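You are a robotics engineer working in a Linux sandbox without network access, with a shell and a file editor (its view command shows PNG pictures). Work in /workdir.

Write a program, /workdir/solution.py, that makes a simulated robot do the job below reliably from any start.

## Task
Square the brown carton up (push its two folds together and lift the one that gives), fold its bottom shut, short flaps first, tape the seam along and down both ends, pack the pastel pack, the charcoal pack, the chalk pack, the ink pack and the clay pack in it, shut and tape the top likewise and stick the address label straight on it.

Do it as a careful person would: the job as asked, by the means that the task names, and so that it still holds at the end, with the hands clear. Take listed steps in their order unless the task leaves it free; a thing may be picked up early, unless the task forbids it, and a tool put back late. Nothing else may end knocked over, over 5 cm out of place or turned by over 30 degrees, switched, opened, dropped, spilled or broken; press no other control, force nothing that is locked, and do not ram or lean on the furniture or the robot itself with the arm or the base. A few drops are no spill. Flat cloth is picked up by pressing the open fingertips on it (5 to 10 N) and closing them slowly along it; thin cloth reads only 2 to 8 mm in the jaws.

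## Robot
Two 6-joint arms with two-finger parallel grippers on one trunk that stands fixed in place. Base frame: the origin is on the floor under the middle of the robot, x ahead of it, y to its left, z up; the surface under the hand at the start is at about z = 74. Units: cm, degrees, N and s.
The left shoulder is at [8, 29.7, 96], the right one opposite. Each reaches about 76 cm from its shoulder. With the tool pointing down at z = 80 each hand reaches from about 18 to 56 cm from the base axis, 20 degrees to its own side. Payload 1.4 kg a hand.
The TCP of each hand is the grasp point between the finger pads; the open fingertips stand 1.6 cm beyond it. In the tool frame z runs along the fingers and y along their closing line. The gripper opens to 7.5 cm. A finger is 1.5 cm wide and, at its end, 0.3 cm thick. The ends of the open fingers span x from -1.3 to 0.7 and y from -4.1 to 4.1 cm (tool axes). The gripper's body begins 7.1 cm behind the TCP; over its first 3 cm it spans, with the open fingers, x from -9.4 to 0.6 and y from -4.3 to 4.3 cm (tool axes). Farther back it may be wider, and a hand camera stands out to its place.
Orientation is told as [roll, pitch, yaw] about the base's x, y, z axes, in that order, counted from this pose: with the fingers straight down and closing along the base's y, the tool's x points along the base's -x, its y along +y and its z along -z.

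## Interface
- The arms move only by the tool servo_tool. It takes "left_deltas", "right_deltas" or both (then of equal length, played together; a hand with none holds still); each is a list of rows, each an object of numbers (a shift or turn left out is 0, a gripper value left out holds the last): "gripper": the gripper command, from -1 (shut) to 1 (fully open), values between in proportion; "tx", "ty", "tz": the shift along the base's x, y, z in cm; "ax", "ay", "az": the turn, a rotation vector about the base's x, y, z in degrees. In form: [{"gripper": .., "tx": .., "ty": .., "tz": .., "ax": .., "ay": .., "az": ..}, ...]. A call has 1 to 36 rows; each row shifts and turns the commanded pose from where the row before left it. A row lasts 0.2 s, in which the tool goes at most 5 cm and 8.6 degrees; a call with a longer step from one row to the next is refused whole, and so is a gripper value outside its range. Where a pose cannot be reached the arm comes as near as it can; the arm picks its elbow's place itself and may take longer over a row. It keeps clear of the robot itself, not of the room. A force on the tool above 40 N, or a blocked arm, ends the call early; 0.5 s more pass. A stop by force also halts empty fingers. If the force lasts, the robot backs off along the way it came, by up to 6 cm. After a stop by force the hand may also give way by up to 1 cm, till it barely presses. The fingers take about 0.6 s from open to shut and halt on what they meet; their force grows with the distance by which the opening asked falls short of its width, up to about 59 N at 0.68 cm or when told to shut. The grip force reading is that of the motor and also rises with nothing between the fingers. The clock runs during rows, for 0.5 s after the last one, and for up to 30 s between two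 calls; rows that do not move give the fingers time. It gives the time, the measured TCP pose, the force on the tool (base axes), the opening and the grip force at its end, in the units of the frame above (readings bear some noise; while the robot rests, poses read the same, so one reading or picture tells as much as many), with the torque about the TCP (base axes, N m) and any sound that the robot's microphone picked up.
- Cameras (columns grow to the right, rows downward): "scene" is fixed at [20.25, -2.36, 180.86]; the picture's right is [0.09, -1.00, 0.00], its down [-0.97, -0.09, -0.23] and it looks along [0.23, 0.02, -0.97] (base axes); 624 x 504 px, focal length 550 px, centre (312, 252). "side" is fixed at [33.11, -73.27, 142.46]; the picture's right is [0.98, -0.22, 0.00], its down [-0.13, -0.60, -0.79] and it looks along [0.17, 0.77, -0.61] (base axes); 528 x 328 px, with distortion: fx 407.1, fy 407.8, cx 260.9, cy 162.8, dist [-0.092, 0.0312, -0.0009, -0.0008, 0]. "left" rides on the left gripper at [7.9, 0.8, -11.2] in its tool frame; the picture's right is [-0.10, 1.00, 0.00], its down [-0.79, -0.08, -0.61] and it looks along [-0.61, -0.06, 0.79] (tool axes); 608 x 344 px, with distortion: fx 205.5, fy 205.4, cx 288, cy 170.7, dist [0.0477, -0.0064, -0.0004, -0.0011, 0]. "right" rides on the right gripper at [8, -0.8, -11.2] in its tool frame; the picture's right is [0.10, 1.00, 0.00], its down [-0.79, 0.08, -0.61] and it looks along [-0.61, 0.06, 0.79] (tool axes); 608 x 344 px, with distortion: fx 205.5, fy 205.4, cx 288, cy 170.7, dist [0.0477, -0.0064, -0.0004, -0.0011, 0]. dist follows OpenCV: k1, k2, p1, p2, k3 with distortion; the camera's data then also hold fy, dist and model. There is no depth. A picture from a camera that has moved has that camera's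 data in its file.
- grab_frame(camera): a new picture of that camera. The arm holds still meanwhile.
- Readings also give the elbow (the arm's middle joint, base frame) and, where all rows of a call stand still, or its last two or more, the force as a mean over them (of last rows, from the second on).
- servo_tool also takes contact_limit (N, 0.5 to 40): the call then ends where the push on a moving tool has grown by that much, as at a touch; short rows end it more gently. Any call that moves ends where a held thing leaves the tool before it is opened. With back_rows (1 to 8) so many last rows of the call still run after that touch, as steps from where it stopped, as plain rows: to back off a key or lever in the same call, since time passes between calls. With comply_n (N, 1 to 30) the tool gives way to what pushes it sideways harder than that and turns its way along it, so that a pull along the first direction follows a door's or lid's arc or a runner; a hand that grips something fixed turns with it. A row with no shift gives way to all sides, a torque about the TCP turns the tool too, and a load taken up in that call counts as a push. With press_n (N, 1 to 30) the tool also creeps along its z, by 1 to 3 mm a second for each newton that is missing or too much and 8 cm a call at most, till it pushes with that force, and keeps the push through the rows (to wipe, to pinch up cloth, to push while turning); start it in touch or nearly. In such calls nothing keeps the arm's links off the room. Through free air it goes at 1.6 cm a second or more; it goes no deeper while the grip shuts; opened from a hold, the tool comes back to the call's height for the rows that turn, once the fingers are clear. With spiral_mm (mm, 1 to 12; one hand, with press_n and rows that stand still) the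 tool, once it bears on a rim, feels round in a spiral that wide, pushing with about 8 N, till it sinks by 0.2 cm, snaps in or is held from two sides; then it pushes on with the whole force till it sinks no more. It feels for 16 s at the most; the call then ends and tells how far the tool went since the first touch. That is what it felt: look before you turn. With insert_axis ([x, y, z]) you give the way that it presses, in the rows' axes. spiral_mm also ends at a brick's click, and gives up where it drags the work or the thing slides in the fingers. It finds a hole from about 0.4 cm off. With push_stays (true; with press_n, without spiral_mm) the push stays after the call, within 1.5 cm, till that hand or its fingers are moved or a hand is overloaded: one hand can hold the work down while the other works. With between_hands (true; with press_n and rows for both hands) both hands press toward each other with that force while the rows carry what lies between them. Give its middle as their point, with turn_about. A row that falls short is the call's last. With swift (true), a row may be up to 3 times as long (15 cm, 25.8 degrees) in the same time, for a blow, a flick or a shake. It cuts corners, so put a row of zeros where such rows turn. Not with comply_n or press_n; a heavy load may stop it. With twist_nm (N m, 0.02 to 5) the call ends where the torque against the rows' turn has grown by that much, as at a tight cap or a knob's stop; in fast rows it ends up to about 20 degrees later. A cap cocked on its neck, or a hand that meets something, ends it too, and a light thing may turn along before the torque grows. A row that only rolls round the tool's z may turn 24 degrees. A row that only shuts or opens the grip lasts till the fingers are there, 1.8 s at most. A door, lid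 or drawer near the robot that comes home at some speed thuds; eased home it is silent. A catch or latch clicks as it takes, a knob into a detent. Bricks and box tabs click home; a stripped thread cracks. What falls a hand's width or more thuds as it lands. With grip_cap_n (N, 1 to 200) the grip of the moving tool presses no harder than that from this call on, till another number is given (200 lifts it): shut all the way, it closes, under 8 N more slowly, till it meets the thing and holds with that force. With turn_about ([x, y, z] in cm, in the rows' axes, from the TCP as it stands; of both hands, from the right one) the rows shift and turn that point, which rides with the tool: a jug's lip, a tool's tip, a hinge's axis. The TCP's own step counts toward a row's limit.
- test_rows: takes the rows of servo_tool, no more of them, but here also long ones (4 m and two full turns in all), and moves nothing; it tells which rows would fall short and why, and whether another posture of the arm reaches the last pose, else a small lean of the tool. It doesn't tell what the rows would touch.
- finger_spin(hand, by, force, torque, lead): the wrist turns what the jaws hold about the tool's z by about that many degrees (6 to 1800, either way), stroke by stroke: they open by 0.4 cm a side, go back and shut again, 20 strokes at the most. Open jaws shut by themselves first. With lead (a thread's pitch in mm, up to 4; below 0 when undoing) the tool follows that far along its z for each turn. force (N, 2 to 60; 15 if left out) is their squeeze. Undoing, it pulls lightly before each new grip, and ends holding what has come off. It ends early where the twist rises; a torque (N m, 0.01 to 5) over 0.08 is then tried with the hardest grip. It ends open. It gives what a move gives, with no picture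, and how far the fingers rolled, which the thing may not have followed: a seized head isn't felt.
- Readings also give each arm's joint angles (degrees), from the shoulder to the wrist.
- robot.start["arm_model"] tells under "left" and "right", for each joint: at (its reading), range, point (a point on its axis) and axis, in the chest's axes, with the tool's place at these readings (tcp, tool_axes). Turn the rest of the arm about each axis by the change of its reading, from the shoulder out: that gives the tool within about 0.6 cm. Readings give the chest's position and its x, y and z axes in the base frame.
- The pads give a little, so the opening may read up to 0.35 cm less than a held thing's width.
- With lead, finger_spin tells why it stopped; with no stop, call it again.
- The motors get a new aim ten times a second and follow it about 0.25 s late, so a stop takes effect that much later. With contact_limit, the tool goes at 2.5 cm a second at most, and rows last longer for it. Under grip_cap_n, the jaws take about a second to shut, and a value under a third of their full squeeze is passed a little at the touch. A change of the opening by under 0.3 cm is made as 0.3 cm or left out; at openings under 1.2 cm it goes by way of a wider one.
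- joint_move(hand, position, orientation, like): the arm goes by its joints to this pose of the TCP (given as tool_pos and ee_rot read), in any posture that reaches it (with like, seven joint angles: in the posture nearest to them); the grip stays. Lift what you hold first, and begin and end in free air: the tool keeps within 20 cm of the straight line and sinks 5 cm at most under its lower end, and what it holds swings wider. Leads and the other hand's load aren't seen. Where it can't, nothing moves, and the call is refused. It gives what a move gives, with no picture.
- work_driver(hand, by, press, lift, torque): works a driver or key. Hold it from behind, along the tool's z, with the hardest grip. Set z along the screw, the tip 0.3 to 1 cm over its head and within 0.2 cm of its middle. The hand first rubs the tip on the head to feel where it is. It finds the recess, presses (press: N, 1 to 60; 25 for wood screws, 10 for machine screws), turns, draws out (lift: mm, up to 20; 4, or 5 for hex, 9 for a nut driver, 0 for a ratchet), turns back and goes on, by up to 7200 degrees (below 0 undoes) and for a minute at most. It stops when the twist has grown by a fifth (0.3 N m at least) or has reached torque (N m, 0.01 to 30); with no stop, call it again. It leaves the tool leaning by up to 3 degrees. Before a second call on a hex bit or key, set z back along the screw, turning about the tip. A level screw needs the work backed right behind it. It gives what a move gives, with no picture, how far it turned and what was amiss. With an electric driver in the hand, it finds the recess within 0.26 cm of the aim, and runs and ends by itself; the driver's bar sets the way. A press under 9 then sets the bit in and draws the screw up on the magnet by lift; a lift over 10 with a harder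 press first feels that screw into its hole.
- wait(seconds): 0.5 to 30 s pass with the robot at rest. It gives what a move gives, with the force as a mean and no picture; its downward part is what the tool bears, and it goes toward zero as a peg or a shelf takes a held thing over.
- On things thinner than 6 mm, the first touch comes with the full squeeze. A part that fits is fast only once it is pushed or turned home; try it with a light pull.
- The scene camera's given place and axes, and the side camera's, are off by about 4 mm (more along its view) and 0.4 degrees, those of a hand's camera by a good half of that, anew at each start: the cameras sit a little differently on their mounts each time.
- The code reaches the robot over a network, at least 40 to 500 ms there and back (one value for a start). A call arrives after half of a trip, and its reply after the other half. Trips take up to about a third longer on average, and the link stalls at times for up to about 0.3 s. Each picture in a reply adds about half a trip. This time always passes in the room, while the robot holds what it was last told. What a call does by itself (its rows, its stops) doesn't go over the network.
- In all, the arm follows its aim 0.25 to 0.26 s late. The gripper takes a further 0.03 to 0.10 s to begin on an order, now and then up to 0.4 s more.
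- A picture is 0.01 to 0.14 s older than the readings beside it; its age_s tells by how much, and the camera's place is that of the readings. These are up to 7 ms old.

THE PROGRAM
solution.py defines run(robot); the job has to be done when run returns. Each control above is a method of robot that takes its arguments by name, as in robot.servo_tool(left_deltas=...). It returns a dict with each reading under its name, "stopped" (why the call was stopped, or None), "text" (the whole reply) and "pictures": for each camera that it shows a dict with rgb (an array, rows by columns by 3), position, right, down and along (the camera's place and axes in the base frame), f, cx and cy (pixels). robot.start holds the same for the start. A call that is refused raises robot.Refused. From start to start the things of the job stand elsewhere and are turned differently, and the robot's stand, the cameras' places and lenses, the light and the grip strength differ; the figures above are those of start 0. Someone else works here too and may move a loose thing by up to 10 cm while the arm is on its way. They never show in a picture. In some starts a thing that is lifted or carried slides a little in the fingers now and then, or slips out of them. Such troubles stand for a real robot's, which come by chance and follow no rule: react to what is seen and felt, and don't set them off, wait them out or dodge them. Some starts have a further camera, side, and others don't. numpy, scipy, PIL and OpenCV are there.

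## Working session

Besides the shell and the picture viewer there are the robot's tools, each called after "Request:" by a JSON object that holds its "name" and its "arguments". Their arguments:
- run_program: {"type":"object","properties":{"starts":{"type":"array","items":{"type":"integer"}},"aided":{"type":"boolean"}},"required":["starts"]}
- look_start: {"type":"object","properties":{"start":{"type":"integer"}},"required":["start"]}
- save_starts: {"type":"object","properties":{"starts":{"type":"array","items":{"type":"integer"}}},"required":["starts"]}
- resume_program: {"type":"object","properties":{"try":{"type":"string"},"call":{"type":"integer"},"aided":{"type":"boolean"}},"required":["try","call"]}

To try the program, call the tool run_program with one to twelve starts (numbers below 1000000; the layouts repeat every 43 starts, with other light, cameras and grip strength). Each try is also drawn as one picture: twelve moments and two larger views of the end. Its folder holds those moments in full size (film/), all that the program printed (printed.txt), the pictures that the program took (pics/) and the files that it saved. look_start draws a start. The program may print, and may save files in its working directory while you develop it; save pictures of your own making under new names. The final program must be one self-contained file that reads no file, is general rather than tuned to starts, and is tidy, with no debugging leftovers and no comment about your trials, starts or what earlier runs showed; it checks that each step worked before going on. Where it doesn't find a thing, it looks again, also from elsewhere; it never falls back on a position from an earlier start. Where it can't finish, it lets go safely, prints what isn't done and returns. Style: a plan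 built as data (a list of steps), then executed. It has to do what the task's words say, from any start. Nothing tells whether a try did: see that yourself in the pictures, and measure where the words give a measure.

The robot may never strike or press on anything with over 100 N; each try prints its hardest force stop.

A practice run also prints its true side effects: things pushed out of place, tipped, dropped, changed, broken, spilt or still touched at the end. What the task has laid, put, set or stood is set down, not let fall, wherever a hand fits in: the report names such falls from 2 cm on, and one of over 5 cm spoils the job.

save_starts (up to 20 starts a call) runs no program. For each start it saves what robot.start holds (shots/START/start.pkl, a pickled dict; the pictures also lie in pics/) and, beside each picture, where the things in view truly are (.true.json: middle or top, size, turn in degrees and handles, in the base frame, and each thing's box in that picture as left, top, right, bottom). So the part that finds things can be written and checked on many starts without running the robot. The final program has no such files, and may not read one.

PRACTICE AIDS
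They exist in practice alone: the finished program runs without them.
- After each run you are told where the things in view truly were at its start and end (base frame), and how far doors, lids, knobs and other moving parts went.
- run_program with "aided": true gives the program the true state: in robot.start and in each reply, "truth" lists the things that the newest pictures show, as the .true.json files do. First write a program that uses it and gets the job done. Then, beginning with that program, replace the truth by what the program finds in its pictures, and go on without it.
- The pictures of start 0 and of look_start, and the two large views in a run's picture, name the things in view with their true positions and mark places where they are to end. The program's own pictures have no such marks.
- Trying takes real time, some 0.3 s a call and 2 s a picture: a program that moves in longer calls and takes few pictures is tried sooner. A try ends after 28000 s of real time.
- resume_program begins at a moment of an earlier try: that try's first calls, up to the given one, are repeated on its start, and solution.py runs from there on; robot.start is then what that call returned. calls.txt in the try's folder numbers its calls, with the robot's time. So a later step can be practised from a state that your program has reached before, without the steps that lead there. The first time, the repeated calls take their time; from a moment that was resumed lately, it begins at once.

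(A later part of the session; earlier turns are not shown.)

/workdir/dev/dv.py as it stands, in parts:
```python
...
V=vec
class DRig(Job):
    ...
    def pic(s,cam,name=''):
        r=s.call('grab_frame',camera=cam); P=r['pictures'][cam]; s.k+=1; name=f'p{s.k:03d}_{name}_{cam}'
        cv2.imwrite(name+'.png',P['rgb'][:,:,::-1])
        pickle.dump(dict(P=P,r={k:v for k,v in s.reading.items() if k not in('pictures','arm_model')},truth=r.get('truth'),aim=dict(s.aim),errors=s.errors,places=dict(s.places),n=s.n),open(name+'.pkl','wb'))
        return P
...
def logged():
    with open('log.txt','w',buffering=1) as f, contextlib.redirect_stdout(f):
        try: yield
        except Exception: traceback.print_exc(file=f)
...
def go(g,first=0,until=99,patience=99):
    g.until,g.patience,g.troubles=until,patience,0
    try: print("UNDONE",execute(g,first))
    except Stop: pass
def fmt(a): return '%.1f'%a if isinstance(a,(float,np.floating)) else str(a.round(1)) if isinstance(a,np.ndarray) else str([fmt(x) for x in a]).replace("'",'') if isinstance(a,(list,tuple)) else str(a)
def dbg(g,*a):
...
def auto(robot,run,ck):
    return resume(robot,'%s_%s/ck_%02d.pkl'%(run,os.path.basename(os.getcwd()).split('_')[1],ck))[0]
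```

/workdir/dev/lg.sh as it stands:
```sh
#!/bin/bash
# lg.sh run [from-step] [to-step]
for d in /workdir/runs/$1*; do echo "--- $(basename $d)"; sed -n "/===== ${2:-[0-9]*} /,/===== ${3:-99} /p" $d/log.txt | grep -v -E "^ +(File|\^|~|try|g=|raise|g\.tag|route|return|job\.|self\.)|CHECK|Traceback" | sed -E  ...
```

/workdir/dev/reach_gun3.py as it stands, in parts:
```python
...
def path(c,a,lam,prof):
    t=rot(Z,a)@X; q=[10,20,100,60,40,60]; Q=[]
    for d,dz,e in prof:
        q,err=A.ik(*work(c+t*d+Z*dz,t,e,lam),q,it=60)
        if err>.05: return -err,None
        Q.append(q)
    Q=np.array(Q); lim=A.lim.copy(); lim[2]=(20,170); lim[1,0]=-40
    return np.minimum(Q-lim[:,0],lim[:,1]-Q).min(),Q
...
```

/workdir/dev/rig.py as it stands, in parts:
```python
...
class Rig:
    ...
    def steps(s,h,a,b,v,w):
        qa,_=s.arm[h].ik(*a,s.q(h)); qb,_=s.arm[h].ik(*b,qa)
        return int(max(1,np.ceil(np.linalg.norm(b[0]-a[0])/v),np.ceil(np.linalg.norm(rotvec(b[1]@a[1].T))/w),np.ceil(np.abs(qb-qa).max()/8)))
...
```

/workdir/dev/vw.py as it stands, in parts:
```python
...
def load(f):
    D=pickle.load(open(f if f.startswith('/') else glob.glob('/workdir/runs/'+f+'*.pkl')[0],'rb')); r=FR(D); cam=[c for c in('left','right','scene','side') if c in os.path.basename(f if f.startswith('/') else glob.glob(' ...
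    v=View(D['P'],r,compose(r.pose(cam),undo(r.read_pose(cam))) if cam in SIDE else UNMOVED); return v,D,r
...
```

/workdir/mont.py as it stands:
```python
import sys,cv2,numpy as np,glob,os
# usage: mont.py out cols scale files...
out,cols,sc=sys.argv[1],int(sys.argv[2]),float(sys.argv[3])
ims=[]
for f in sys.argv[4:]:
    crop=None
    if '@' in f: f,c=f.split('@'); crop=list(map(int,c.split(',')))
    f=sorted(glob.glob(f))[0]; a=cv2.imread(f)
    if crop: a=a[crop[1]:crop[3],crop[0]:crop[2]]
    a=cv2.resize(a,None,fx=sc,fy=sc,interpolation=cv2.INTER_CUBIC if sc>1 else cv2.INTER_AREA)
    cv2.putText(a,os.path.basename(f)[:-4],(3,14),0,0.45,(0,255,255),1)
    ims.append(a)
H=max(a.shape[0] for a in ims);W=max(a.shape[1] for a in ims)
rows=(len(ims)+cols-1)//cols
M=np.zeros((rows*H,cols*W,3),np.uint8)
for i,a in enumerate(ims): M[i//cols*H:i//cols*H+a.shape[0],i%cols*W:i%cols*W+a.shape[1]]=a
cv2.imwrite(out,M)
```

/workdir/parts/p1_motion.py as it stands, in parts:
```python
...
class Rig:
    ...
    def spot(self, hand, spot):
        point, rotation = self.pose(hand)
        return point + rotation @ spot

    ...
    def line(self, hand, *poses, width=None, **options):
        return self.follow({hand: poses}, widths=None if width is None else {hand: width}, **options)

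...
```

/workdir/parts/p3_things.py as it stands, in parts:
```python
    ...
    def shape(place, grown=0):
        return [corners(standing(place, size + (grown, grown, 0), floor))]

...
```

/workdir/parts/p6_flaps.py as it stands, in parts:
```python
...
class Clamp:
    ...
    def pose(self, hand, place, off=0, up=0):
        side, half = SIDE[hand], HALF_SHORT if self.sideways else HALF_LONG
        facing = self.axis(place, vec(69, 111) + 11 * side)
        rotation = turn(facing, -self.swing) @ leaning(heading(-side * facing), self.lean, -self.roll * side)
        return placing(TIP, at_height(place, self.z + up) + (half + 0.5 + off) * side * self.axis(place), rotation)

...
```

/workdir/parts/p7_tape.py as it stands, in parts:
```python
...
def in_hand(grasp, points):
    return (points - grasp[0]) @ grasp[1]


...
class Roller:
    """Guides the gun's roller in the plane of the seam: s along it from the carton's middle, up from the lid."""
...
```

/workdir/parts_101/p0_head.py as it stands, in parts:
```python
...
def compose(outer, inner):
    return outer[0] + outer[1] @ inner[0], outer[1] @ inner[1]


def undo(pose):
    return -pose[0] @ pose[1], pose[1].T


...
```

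View /workdir/v/m.png

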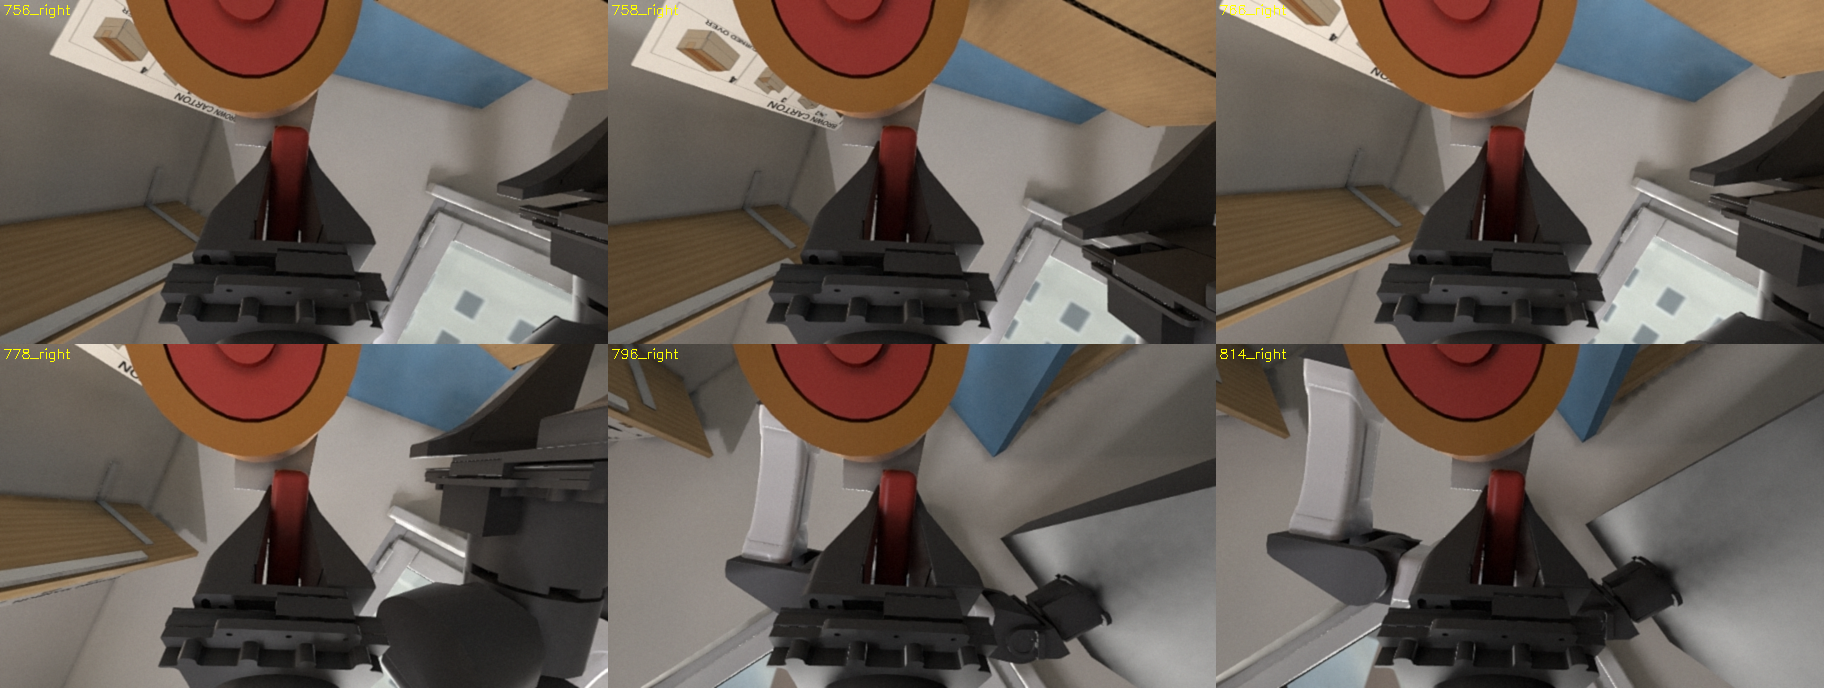

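```bash
cd /workdir
W=200 dev/lg.sh 103_start10 12 12 | grep -E "seek|lifted" | head; cat > solution.py <<'E'
import sys; sys.path.insert(0,'/workdir/dev'); from dv import *
import dv
def go2(self,*steps,speed=0.8):
    job=self.job
    job.line("right", *[self.aim(*step) for step in steps], speed=speed, spin=4)
    at = job.spot("right", in_hand(REVERSED, ROLLER)) - self.origin
    self.aside = np.clip(self.aside - 0.5 * (at @ self.across+1.7), -4, 2.5)
    dbg(job, "roller", vec(*steps[-1]), vec(at @ self.along, at[2], at @ self.across), "roller")
    G=job.last['red tape gun']; P=compose(job.pose('right'),undo(job.grasp)); H=(V(*G['handles'][0])-P[0])@P[1]; C=(V(*G['centre'])-P[0])@P[1]
    print('     in hand',fmt(H),fmt(C-H)); job.pic('scene','r')
    return at @ self.along, at[2]
Roller.go=go2
def run(robot):
  with logged():
    g=auto(robot,'116',25); go(g,26,26,patience=0)
E
grep CHECK runs/116_start10/log.txt
```

```text
[208 t378] seek gun None 
[211 t388] seek gun [36.2 -41.7 47.3] err [-0.1 0.3 0.3]
[213 t392] seek gun [36.5 -41.9 48.4] err [0.2 0.1 1.4]
[221 t403] lifted | handle [0.1 0.4 -0.1] centre-handle [9.4 1.7 0.2]
[222 t403] seek carton [41.7 0.4 152.1 87.5] err [-0.2 0.2 -0.9] bb52 rb96
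[224 t408] seek carton [41.6 0.5 152.6 88.7] err [-0.3 0.3 -0.4] bb52 fb53 lb91 rb96
[241 t423] seek carton [41.8 0.2 152.1 88.2] err [-0.2 0.1 -1.9] lb92 rb96
[321 t531] seek carton [42.7 -0.2 153.9 87.4] err [-0.2 0.1 -2.1] rb96
[322 t531] seek carton [42.8 -0.2 154.2 87.8] err [-0.1 0.1 -1.8] rb96
[325 t544] seek carton [42.8 -0.2 154.3 87.9] err [-0.1 0.2 -1.7] lb92 rb96
CHECKPOINT 25 call 655 t 1073.4
CHECKPOINT 26 call 772 t 1227.0
CHECKPOINT 27 call 801 t 1279.9
CHECKPOINT 28 call 807 t 1287.5
CHECKPOINT 29 call 844 t 1357.2
CHECKPOINT 30 call 862 t 1386.7
```

Request:
{"name": "resume_program", "arguments": {"try": "116_start10", "call": 655, "aided": true}}

```text
start 10: the program ran to its end; ended at 1241 s after 149 calls; force stops 0; side effects: none; picture: runs/117_start10/film.png
truly, at the start (base frame, cm): pastel pack middle [45.5, 27.9, 75.2], turned -41.0 degrees; brown carton inside top [46.0, 10.5, 81.8], turned -90.0 degrees; charcoal pack middle [39.3, 36.5, 75.1], turned 92.0 degrees; chalk pack middle [70.9, 8.3, 75.4], turned -44.0 degrees; ink pack middle [67.8, 23.8, 76.0], turned 157.0 degrees; clay pack middle [72.0, 36.3, 75.2], turned 91.0 degrees; address label middle [74.5, -16.0, 81.5], turned -90.0 degrees; brown carton back bottom flap middle [41.6, -4.5, 75.1], turned to 0.0 degrees (shut 90.0, open 0.0); brown carton right bottom flap middle [42.0, -8.0, 74.4], turned to -0.0 degrees (shut 90.0, open 0.0); brown carton back wall middle [50.5, -4.5, 75.1], turned to 178.0 degrees (shut 90.0, open 0.0); brown carton right wall middle [50.5, -8.0, 74.4], turned to 2.0 degrees (shut 90.0, open 0.0); brown carton front bottom flap middle [41.6, 10.5, 74.2], turned to 0.0 degrees (shut 90.0, open 0.0); brown carton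 left bottom flap middle [42.0, 14.0, 74.8], turned to 0.0 degrees (shut 90.0, open 0.0); red tape gun middle [52.4, -24.6, 76.9], turned 2.0 degrees; brown carton right top flap middle [59.0, -8.0, 74.4], turned to -0.0 degrees (shut 90.0, open 0.0); brown carton back top flap middle [59.4, -4.5, 75.1], turned to 0.0 degrees (shut 90.0, open 0.0)
truly, at the end (base frame, cm): brown carton middle [43.0, -7.4, 79.2], turned 156.0 degrees; pastel pack middle [46.5, 1.2, 75.9], turned -114.0 degrees; brown carton inside top [46.1, -0.4, 74.8], turned 156.0 degrees; chalk pack middle [44.7, -3.4, 78.4], turned -113.0 degrees; clay pack middle [43.8, -3.5, 81.0], turned 156.0 degrees; address label middle [74.5, -16.0, 81.5], turned -90.0 degrees; red tape gun middle [41.8, -33.6, 76.9], turned 48.0 degrees; yellow t-shirt middle [58.1, -47.8, 77.2], its own corners (two of the hem, then the upper outer ends) [[58.9, -59.4, 74.2], [61.4, -45.5, 74.1], [53.4, -46.8, 74.1], [60.9, -51.8, 76.3]], the middle of its top edge [57.0, -55.8, 77.8], 20% lying open; brown carton right top flap middle [39.2, 2.9, 83.3], turned to 98.8 degrees (shut 90.0, open 0.0); brown carton right wall middle [35.7, 4.3, 79.2], turned to 87.5 degrees (shut 90.0, open 0.0); brown carton back top flap middle [47.5, 4.1, 86.6], turned to 53.4 degrees (shut 90.0, open 0.0); brown carton back wall middle [48.7, 6.9, 79.2], turned to 92.5 degrees (shut 90.0, open 0.0); brown carton front top flap middle [44.3, -4.6, 86.6], turned to 53.6 degrees (shut 90.0, open 0.0); brown carton left top flap middle [52.6, -3.4, 83.3], turned to 99.6 degrees (shut 90.0, open 0.0); brown carton left wall middle [56.1, -4.8, 79.2], turned to 87.5 degrees (shut 90.0, open 0.0); label feeder middle [77.1, -16.0, 77.7],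 turned -90.0 degrees
truly, parts that move: brown carton back bottom flap turns from 90 (shut) to 0 (open) degrees: 0 at the start, 0 to 0 on the way, 0 at the end; brown carton right bottom flap turns from 90 (shut) to 0 (open) degrees: -0 at the start, -0 to -0 on the way, -0 at the end; brown carton back wall turns from 90 (shut) to 0 (open) degrees: 178 at the start, 92.3 to 178 on the way, 92.5 at the end; brown carton right wall turns from 90 (shut) to 0 (open) degrees: 2 at the start, 2 to 87.7 on the way, 87.5 at the end; brown carton front bottom flap turns from 90 (shut) to 0 (open) degrees: 0 at the start, 0 to 0 on the way, 0 at the end; brown carton left bottom flap turns from 90 (shut) to 0 (open) degrees: 0 at the start, 0 to 0 on the way, 0 at the end; brown carton right top flap turns from 90 (shut) to 0 (open) degrees: -0 at the start, -0 to 98.9 on the way, 98.8 at the end; brown carton back top flap turns from 90 (shut) to 0 (open) degrees: 0 at the start, 0 to 90.6 on the way, 53.4 at the end
```

```bash
cd /workdir; W=200 dev/lg.sh 117_start10 26 26 | grep -E "roller|SOUND|cut|in hand|TROUBLE|seek carton" | awk '/in hand/{printf " %s\n",$0;next}{printf "%s%s",$0,(/roller/?"":"\n")}' | tr -s ' ' | head -70
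```

```text
[671 t1100] seek carton [42.1 -0.3 153. 91.4] err [-0.3 0.2 0. ] bt48 ft53 lt100 rt99
[673 t1104] seek carton [42.1 -0.4 153.6 91.7] err [-0.3 0.2 0.6] bt48 ft53 lt100 rt99
[690 t1119] seek carton [42.1 -0.4 153.6 90.6] err [-0.2 0.2 0.6] bt89 ft91 lt100 rt99
[693 t1129] roller [-17. -2.5 70. ] [-16.6 -3.4 -1.6] | true [-15.3 -3.6 -1.6 73.1] F [2.2 1. -3.5] in hand [-0. -0.7 -0.3] [9.3 1.6 0.2]
[696 t1134] roller [-12.6 -5.3 70. 7. ] [-13.3 -7. -1.3] | true [-13. -7.2 -1.9 70.8] F [10.1 -3.1 -5. ] in hand [0.2 -0.3 -0.1] [9.3 1.8 0.3]
[699 t1137] roller [-13.3 -5. 70. 5. 3. ] [-13.5 -6.4 -1.3] | true [-12.9 -6.7 -1.9 70.8] F [4.9 -1.6 -5.7] in hand [0.2 -0.5 -0.2] [9.3 1.7 0.3]
[702 t1139] roller [-13.3 -3.8 70. 5. 3. ] [-13.4 -5.3 -1.2] | true [-12.8 -5.5 -1.7 70.1] F [3.1 -2.8 -5.6] in hand [0. -0.6 -0.2] [9.3 1.8 0.3]
 SOUND [704] heard: rip
[705 t1141] roller [-13.3 -2.6 70. 5. 3. ] [-13.3 -3.5 -0.6] | true [-12.5 -3.8 -0.7 70.4] F [3.4 -0.8 -6.8] in hand [0.1 -0.6 -0.2] [9.3 1.7 0.2]
[708 t1143] roller [-13.3 -1.4 70. 5. 3. ] [-13.3 -2.2 -0.8] | true [-12.7 -2.5 -1.2 69.4] F [3.7 -0.1 -5.9] in hand [0.1 -0.7 -0.2] [9.3 1.8 0.3]
 SOUND [710] heard: rip
[711 t1145] roller [-13.3 -0.2 70. 3.5 3. ] [-13.4 -1.1 -1.2] | true [-12.6 -1.4 -1.6 69.4] F [2.5 -0.3 -6.9] in hand [0.1 -0.8 -0.2] [9.3 1.8 0.3]
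[714 t1147] roller [-13.3 1. 70. 3.5 3. ] [-12.7 0.7 -1. ] | true [-11.2 0.6 -0.7 71.2] F [0.2 -1.3 -4.3] in hand [-0.3 -0.8 -0.3] [9.4 1.6 0.1]
[717 t1149] roller [-13.3 2.2 70. 3.5 3. ] [-10.2 1.1 -1.3] | true [-8.9 0.8 -1.2 74.6] F [-0.6 0.9 -4.3] in hand [0.1 -0.9 -0.2] [9.3 1.6 0.2]
[720 t1153] roller [-11.1 1.2 68. 0. -5. ] [-10.1 0.7 -2.3] | true [-9.1 0.7 -2.2 70.2] F [1.9 0.5 1.9] in hand [-0.2 -0.8 -0.4] [9.3 1.7 0.2]
[723 t1155] roller [-8.9 1.2 66. 0.5 -5. ] [-8.9 0.8 -2.3] | true [-8. 0.6 -2.3 67.1] F [2.7 0.5 3.1] in hand [-0.1 -0.6 -0.2] [9.3 1.7 0.2]
[726 t1157] roller [-6.7 1.2 66. 0.5 -5. ] [-6.9 0.8 -2.2] | true [-6.2 0.7 -2.2 65.7] F [3.3 1.4 3. ] in hand [-0.1 -0.7 -0.2] [9.3 1.8 0.2]
[729 t1159] roller [-4.5 1.2 66. 0.5 -5. ] [-4.7 0.8 -2. ] | true [-4.1 0.7 -2. 65.7] F [2.6 1. 4.1] in hand [-0.1 -0.6 -0.3] [9.3 1.8 0.2]
 SOUND [733] heard: snap
[734 t1167] roller [-1. 1.2 62. 0.5 -5. ] [-1.6 0.9 -2.1] | true [-1.1 0.7 -2.2 61.2] F [2.5 0.5 3.8] in hand [0. -0.7 -0.2] [9.2 1.8 0.2]
[737 t1170] roller [2.5 1.2 55. 0.5 -5. ] [1.9 0.9 -2. ] | true [2.3 0.7 -2.2 53.9] F [1.6 1. 3.2] in hand [0. -0.7 -0.2] [9.3 1.9 0.2]
[740 t1173] roller [6. 1.2 48. 0.5 -5. ] [5.9 1. -2. ] | true [6.4 0.6 -2.2 48.1] F [1.4 -0.6 2.7] in hand [0. -0.7 -0.3] [9.3 1.8 0.3]
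[746 t1184] roller [7. 1.2 38. 0. -5. ] [6.9 0.9 -1.5] | true [7.2 0.7 -1.4 37.5] F [0.1 -0.5 3.5] in hand [-0. -0.7 -0.2] [9.3 1.9 0.1]
[749 t1186] roller [7.8 1.2 38. 0. -5. ] [7.6 0.9 -1.5] | true [8.1 0.6 -1.5 37.3] F [0.5 0.1 1.3] in hand [-0. -0.8 -0.2] [9.3 1.9 0.2]
[752 t1188] roller [8.6 1.2 38. 0. -5. ] [8.2 0.9 -1.7] | true [8.6 0.6 -1.7 36.7] F [0.9 -1. 2.4] in hand [-0. -0.8 -0.2] [9.3 1.9 0.2]
[755 t1190] roller [9.4 1.2 38. 0. -5. ] [8.6 0.9 -1.9] | true [9. 0.7 -1.9 36.2] F [1.4 -2.6 0.2] in hand [-0. -0.8 -0.2] [9.2 1.9 0.1]
[758 t1192] roller [10.2 1.2 38. 0. -5. ] [9.2 0.9 -2.1] | true [9.5 0.7 -2.1 35.5] F [0.6 -3.4 0.4] in hand [0. -0.7 -0.3] [9.2 1.9 0.2]
[761 t1194] roller [11. 1.2 38. 0. -5. ] [9.9 1. -1.8] | true [10.3 0.7 -1.9 35.3] F [1. -3.8 1.4] in hand [-0. -0.9 -0.1] [9.3 2. 0.1]
[764 t1196] roller [11.8 1.2 38. 0. -5. ] [12.4 -1.8 -2.3] | true [13.1 -2.5 -2.3 39.2] F [-0.2 -1.3 -4.7] in hand [0.1 -1.1 -0.2] [9.4 1.8 0.2]
[767 t1198] roller [11.5 0.2 38. ] [12. -1. -1.6] | true [12.8 -1.5 -1.2 38.1] F [-1.2 -3.2 -3.8] in hand [-0.2 -1.1 -0.1] [9.3 1.9 0. ]
 SOUND [769] heard: rip
[770 t1200] roller [10.8 -1.2 38. -4. ] [11.5 -1.3 -0.9] | true [12.7 -1.8 -0.7 38.6] F [-5.1 2.1 -2.6] in hand [-0.4 -1.1 -0.3] [9.4 1.8 0. ]
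[773 t1203] roller [10.8 -1.2 38. -9. ] [11.3 -1.4 -1.2] | true [12.5 -2. -0.6 38.7] F [-8.5 4.5 -2.5] in hand [-0.4 -1. -0.3] [9.3 1.7 -0.1]
 SOUND [775] heard: rip
[776 t1205] roller [10.8 -2.6 38. -10. ] [11.2 -2.5 -1.5] | true [12.6 -3.1 -1.1 39.5] F [-9.2 3.8 -1.8] in hand [-0.5 -0.9 -0.3] [9.3 1.6 -0. ]
[779 t1207] roller [10.8 -4.3 38. -10. ] [11.1 -4.2 -1.7] | true [12.6 -4.8 -1.2 39.5] F [-9.2 4.4 -1.3] in hand [-0.5 -0.9 -0.4] [9.3 1.6 -0.1]
[782 t1209] roller [10.8 -5.9 38. -10. ] [11.1 -5.7 -1.7] | true [12.6 -6.3 -1. 39.2] F [-9.4 4.3 -2.3] in hand [-0.5 -0.9 -0.3] [9.4 1.6 -0.1]
 SOUND [784] heard: snap
[785 t1212] roller [10.8 -5.5 55. -7. ] [8.8 -5.3 -2.6] | true [10.5 -6.1 -2.2 50.7] F [-7.8 3.9 -4.5] in hand [-0.2 -1.1 -0.3] [9.3 1.5 0. ]
[788 t1215] roller [12.4 -5. 57. ] [11.7 -6.6 -2.6] | true [15.8 -7.2 -2.1 56.5] F [0.5 -0.6 -6.8] in hand [0.2 -1. -0.2] [9.4 1.7 0.3]
[790 t1215] cut | c [45.1 -1.3 79.2] yaw 161 bt91 ft53 lt100 rt99
[796 t1225] roller [6.9 8. 45. ] [7.4 5.5 -1.4] | true [11.6 4.8 -1.1 46.3] F [-0.2 0.4 -6.6] in hand [-0.1 -1.3 -0.2] [9.3 1.7 0.1]
[804 t1240] seek carton [45.8 -0.2 157. 91.5] err [-0.1 0.1 1. ] bt53 ft54 lt100 rt99
```

```bash
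cd /workdir; R=runs/117_start10; ls $R | grep _r_ | grep png | head -40 | tr '\n' ' '; python3 mont.py v/m.png 3 1.6 $R/p007_r_scene.png@170,230,550,504 $R/p014_r_scene.png@170,230,550,504 $R/p019_r_scene.png@170,230,550,504 $R/p022_r_scene.png@170,230,550,504 $R/p026_r_scene.png@170,230,550,504 $R/p032_r_scene.png@170,230,550,504
```

```text
p008_r_scene.png p009_r_scene.png p010_r_scene.png p011_r_scene.png p012_r_scene.png p013_r_scene.png p014_r_scene.png p015_r_scene.png p016_r_scene.png p017_r_scene.png p018_r_scene.png p019_r_scene.png p020_r_scene.png p021_r_scene.png p022_r_scene.png p023_r_scene.png p024_r_scene.png p025_r_scene.png p026_r_scene.png p027_r_scene.png p028_r_scene.png p029_r_scene.png p030_r_scene.png p031_r_scene.png p032_r_scene.png p033_r_scene.png p034_r_scene.png p035_r_scene.png p036_r_scene.png p037_r_scene.png p038_r_scene.png p039_r_scene.png Traceback (most recent call last):
  File "/workdir/mont.py", line 8, in <module>
    f=sorted(glob.glob(f))[0]; a=cv2.imread(f)
      ~~~~~~~~~~~~~~~~~~~~^^^
IndexError: list index out of range
```

View /workdir/v/m.png

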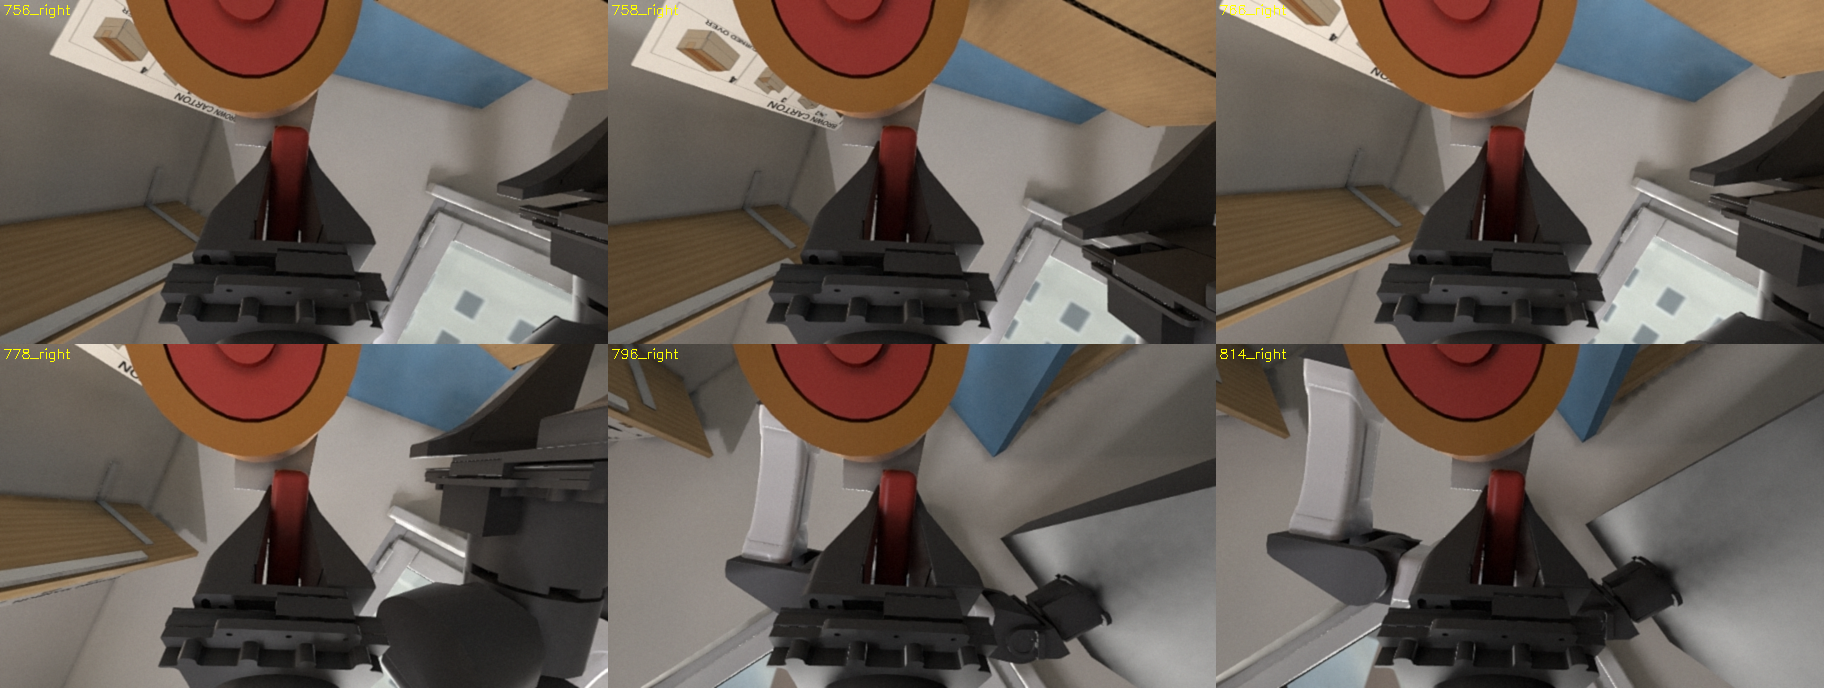

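```bash
cd /workdir; R=runs/117_start10; python3 mont.py v/m.png 3 1.5 $R/p008_r_scene.png@170,210,550,504 $R/p014_r_scene.png@170,210,550,504 $R/p019_r_scene.png@170,210,550,504 $R/p022_r_scene.png@170,210,550,504 $R/p026_r_scene.png@170,210,550,504 $R/p033_r_scene.png@170,210,550,504; ls $R/pics | head -30 | tr '\n' ' '
```

```text
721_scene.json 721_scene.png 722_scene.json 722_scene.png 725_scene.json 725_scene.png 727_right.json 727_right.png 734_scene.json 734_scene.png 736_right.json 736_right.png 737_scene.json 737_scene.png 739_scene.json 739_scene.png 744_scene.json 744_scene.png 746_scene.json 746_scene.png 748_scene.json 748_scene.png 750_scene.json 750_scene.png 752_scene.json 752_scene.png 754_scene.json 754_scene.png 755_scene.json 755_scene.png 
```

View /workdir/v/m.png

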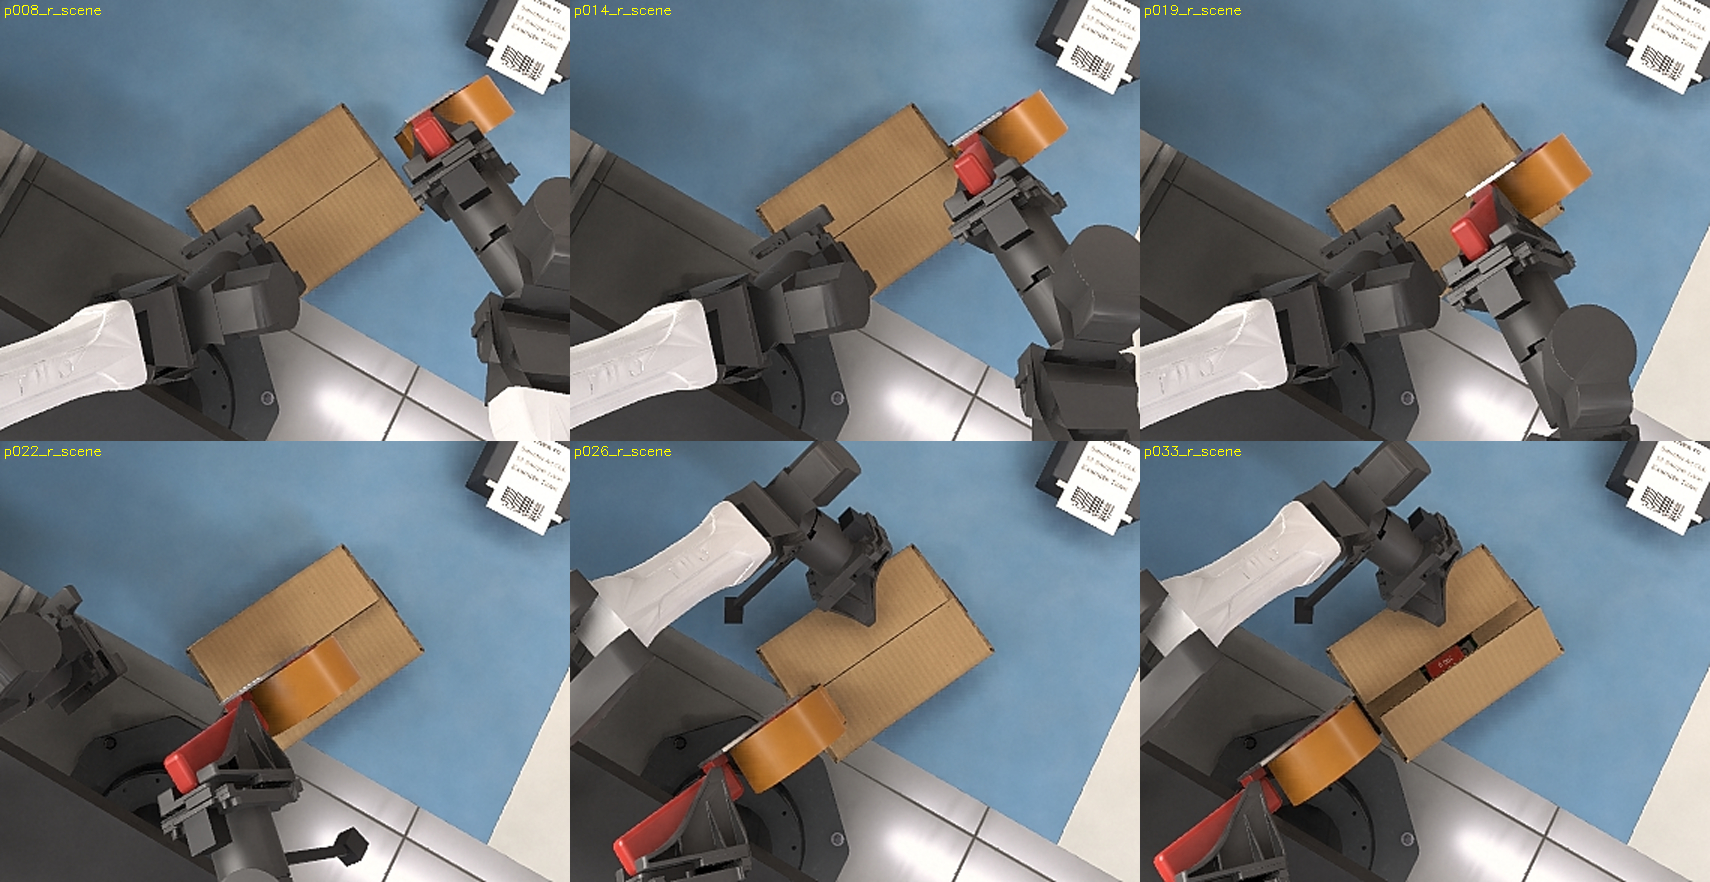

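```bash
cd /workdir; ls runs/117_start10/pics | grep right.png | head -5 | tr '\n' ' '; ls runs/103_start10/pics | grep right.png | head -8 | tr '\n' ' '; python3 - <<'E'
import glob,json,numpy as np
P=np.array([json.load(open(f))['position'] for f in sorted(glob.glob('/workdir/shots/*/pics/000_scene.json'))]) if glob.glob('/workdir/shots/*/pics/000_scene.json') else None
print(glob.glob('/workdir/shots/3/*'),glob.glob('/workdir/shots/3/pics/*')[:3])
import pickle
P=np.array([pickle.load(open(f'/workdir/shots/{i}/start.pkl','rb'))['pictures']['scene']['position'] for i in range(40)])
print(P.round().tolist())
E
grep -E "seek gun|gun taken|lifted" runs/117_start10/log.txt runs/116_start10/log.txt | cut -c1-170
```

```text
727_right.png 736_right.png 759_right.png 762_right.png 765_right.png 251_right.png 259_right.png 282_right.png 284_right.png 286_right.png 288_right.png 290_right.png 292_right.png ['/workdir/shots/3/start.pkl', '/workdir/shots/3/pics'] ['/workdir/shots/3/pics/000_scene.png', '/workdir/shots/3/pics/000_left.json', '/workdir/shots/3/pics/000_left.png']
[[20.0, -2.0, 181.0], [18.0, 5.0, 183.0], [21.0, 30.0, 183.0], [6.0, 14.0, 178.0], [20.0, -12.0, 183.0], [23.0, 25.0, 176.0], [25.0, 8.0, 175.0], [16.0, 33.0, 173.0], [1.0, -3.0, 180.0], [5.0, -7.0, 217.0], [36.0, 8.0, 181.0], [7.0, 41.0, 210.0], [36.0, 17.0, 184.0], [64.0, -3.0, 178.0], [-3.0, 33.0, 210.0], [24.0, 21.0, 180.0], [32.0, -14.0, 178.0], [27.0, 25.0, 184.0], [19.0, 27.0, 182.0], [18.0, 31.0, 178.0], [44.0, 31.0, 182.0], [25.0, 34.0, 183.0], [20.0, -30.0, 174.0], [30.0, 8.0, 184.0], [44.0, 8.0, 182.0], [25.0, 3.0, 185.0], [31.0, -14.0, 178.0], [16.0, 15.0, 180.0], [33.0, 4.0, 184.0], [30.0, 11.0, 180.0], [2.0, -15.0, 210.0], [30.0, 17.0, 185.0], [10.0, -22.0, 178.0], [26.0, -14.0, 179.0], [12.0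, 2.0, 178.0], [13.0, 10.0, 180.0], [17.0, -3.0, 179.0], [25.0, -17.0, 182.0], [61.0, 2.0, 184.0], [27.0, 6.0, 185.0]]
runs/117_start10/log.txt:[656 t1073] seek gun None 
runs/117_start10/log.txt:[659 t1085] seek gun [ 36.3 -41.2  45.8] err [-0.2  0.3 -1.2]
runs/117_start10/log.txt:[661 t1089] seek gun [ 36.6 -41.4  47.4] err [0.1 0.1 0.4]
runs/117_start10/log.txt:[668 t1098] gun taken 2.2 | c [42.4 -0.5 79.2] yaw 153 shear 88 bt48 ft53 lt100 rt99
runs/117_start10/log.txt:[670 t1100] lifted | handle [ 0.   0.5 -0.2] centre-handle [9.4 1.6 0.2]
runs/116_start10/log.txt:[656 t1073] seek gun None 
runs/116_start10/log.txt:[659 t1085] seek gun [ 36.4 -41.3  46.1] err [-0.1  0.2 -0.9]
runs/116_start10/log.txt:[661 t1089] seek gun [ 36.6 -41.3  46.9] err [ 0.1  0.2 -0.1]
runs/116_start10/log.txt:[666 t1095] gun taken 2.2 | c [42.4 -0.5 79.2] yaw 153 shear 88 bt48 ft53 lt100 rt99
runs/116_start10/log.txt:[668 t1098] lifted | handle [-0.2  0.5 -0.3] centre-handle [9.4 1.6 0. ]
runs/116_start10/log.txt:[845 t1357] seek gun [ 37.  -41.5  45.7] err [-0.1  0.2 -0.3]
runs/116_start10/log.txt:[847 t1363] seek gun [ 37.1 -41.9  47.6] err [ 0.  -0.2  1.6]
runs/116_start10/log.txt:[853 t1371] gun taken 2.2 | c [42.8  0.2 79.2] yaw 81 shear 88 bb90 bt90 ft90 lt100 rb90 rt99
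runs/116_start10/log.txt:[855 t1373] lifted | handle [-0.1  0.5  0. ] centre-handle [ 9.3  1.6 -0.3]
runs/116_start10/log.txt:[862 t1386] seek gun [ 42.6 -27.    1.7] err [-0.1  0.2 -0.3]
```

```bash
cd /workdir; python3 - <<'E'
import cv2,numpy as np
a=cv2.imread('runs/116_start10/pics/756_right.png');b=cv2.imread('runs/117_start10/pics/759_right.png');c=cv2.imread('runs/103_start10/pics/282_right.png')
a0=cv2.imread('runs/116_start10/pics/733_right.png');b0=cv2.imread('runs/117_start10/pics/736_right.png');c0=cv2.imread('runs/103_start10/pics/259_right.png')
f=lambda x: cv2.resize(x[:260,110:420],None,fx=1.7,fy=1.7)
im=np.vstack([np.hstack([f(a0),f(b0),f(c0)]),np.hstack([f(a),f(b),f(c)])])
for y in range(0,im.shape[0],34): im[y,::6]=(0,255,0)
cv2.imwrite('v/m.png',im)
E
```

```text
(no output)
```

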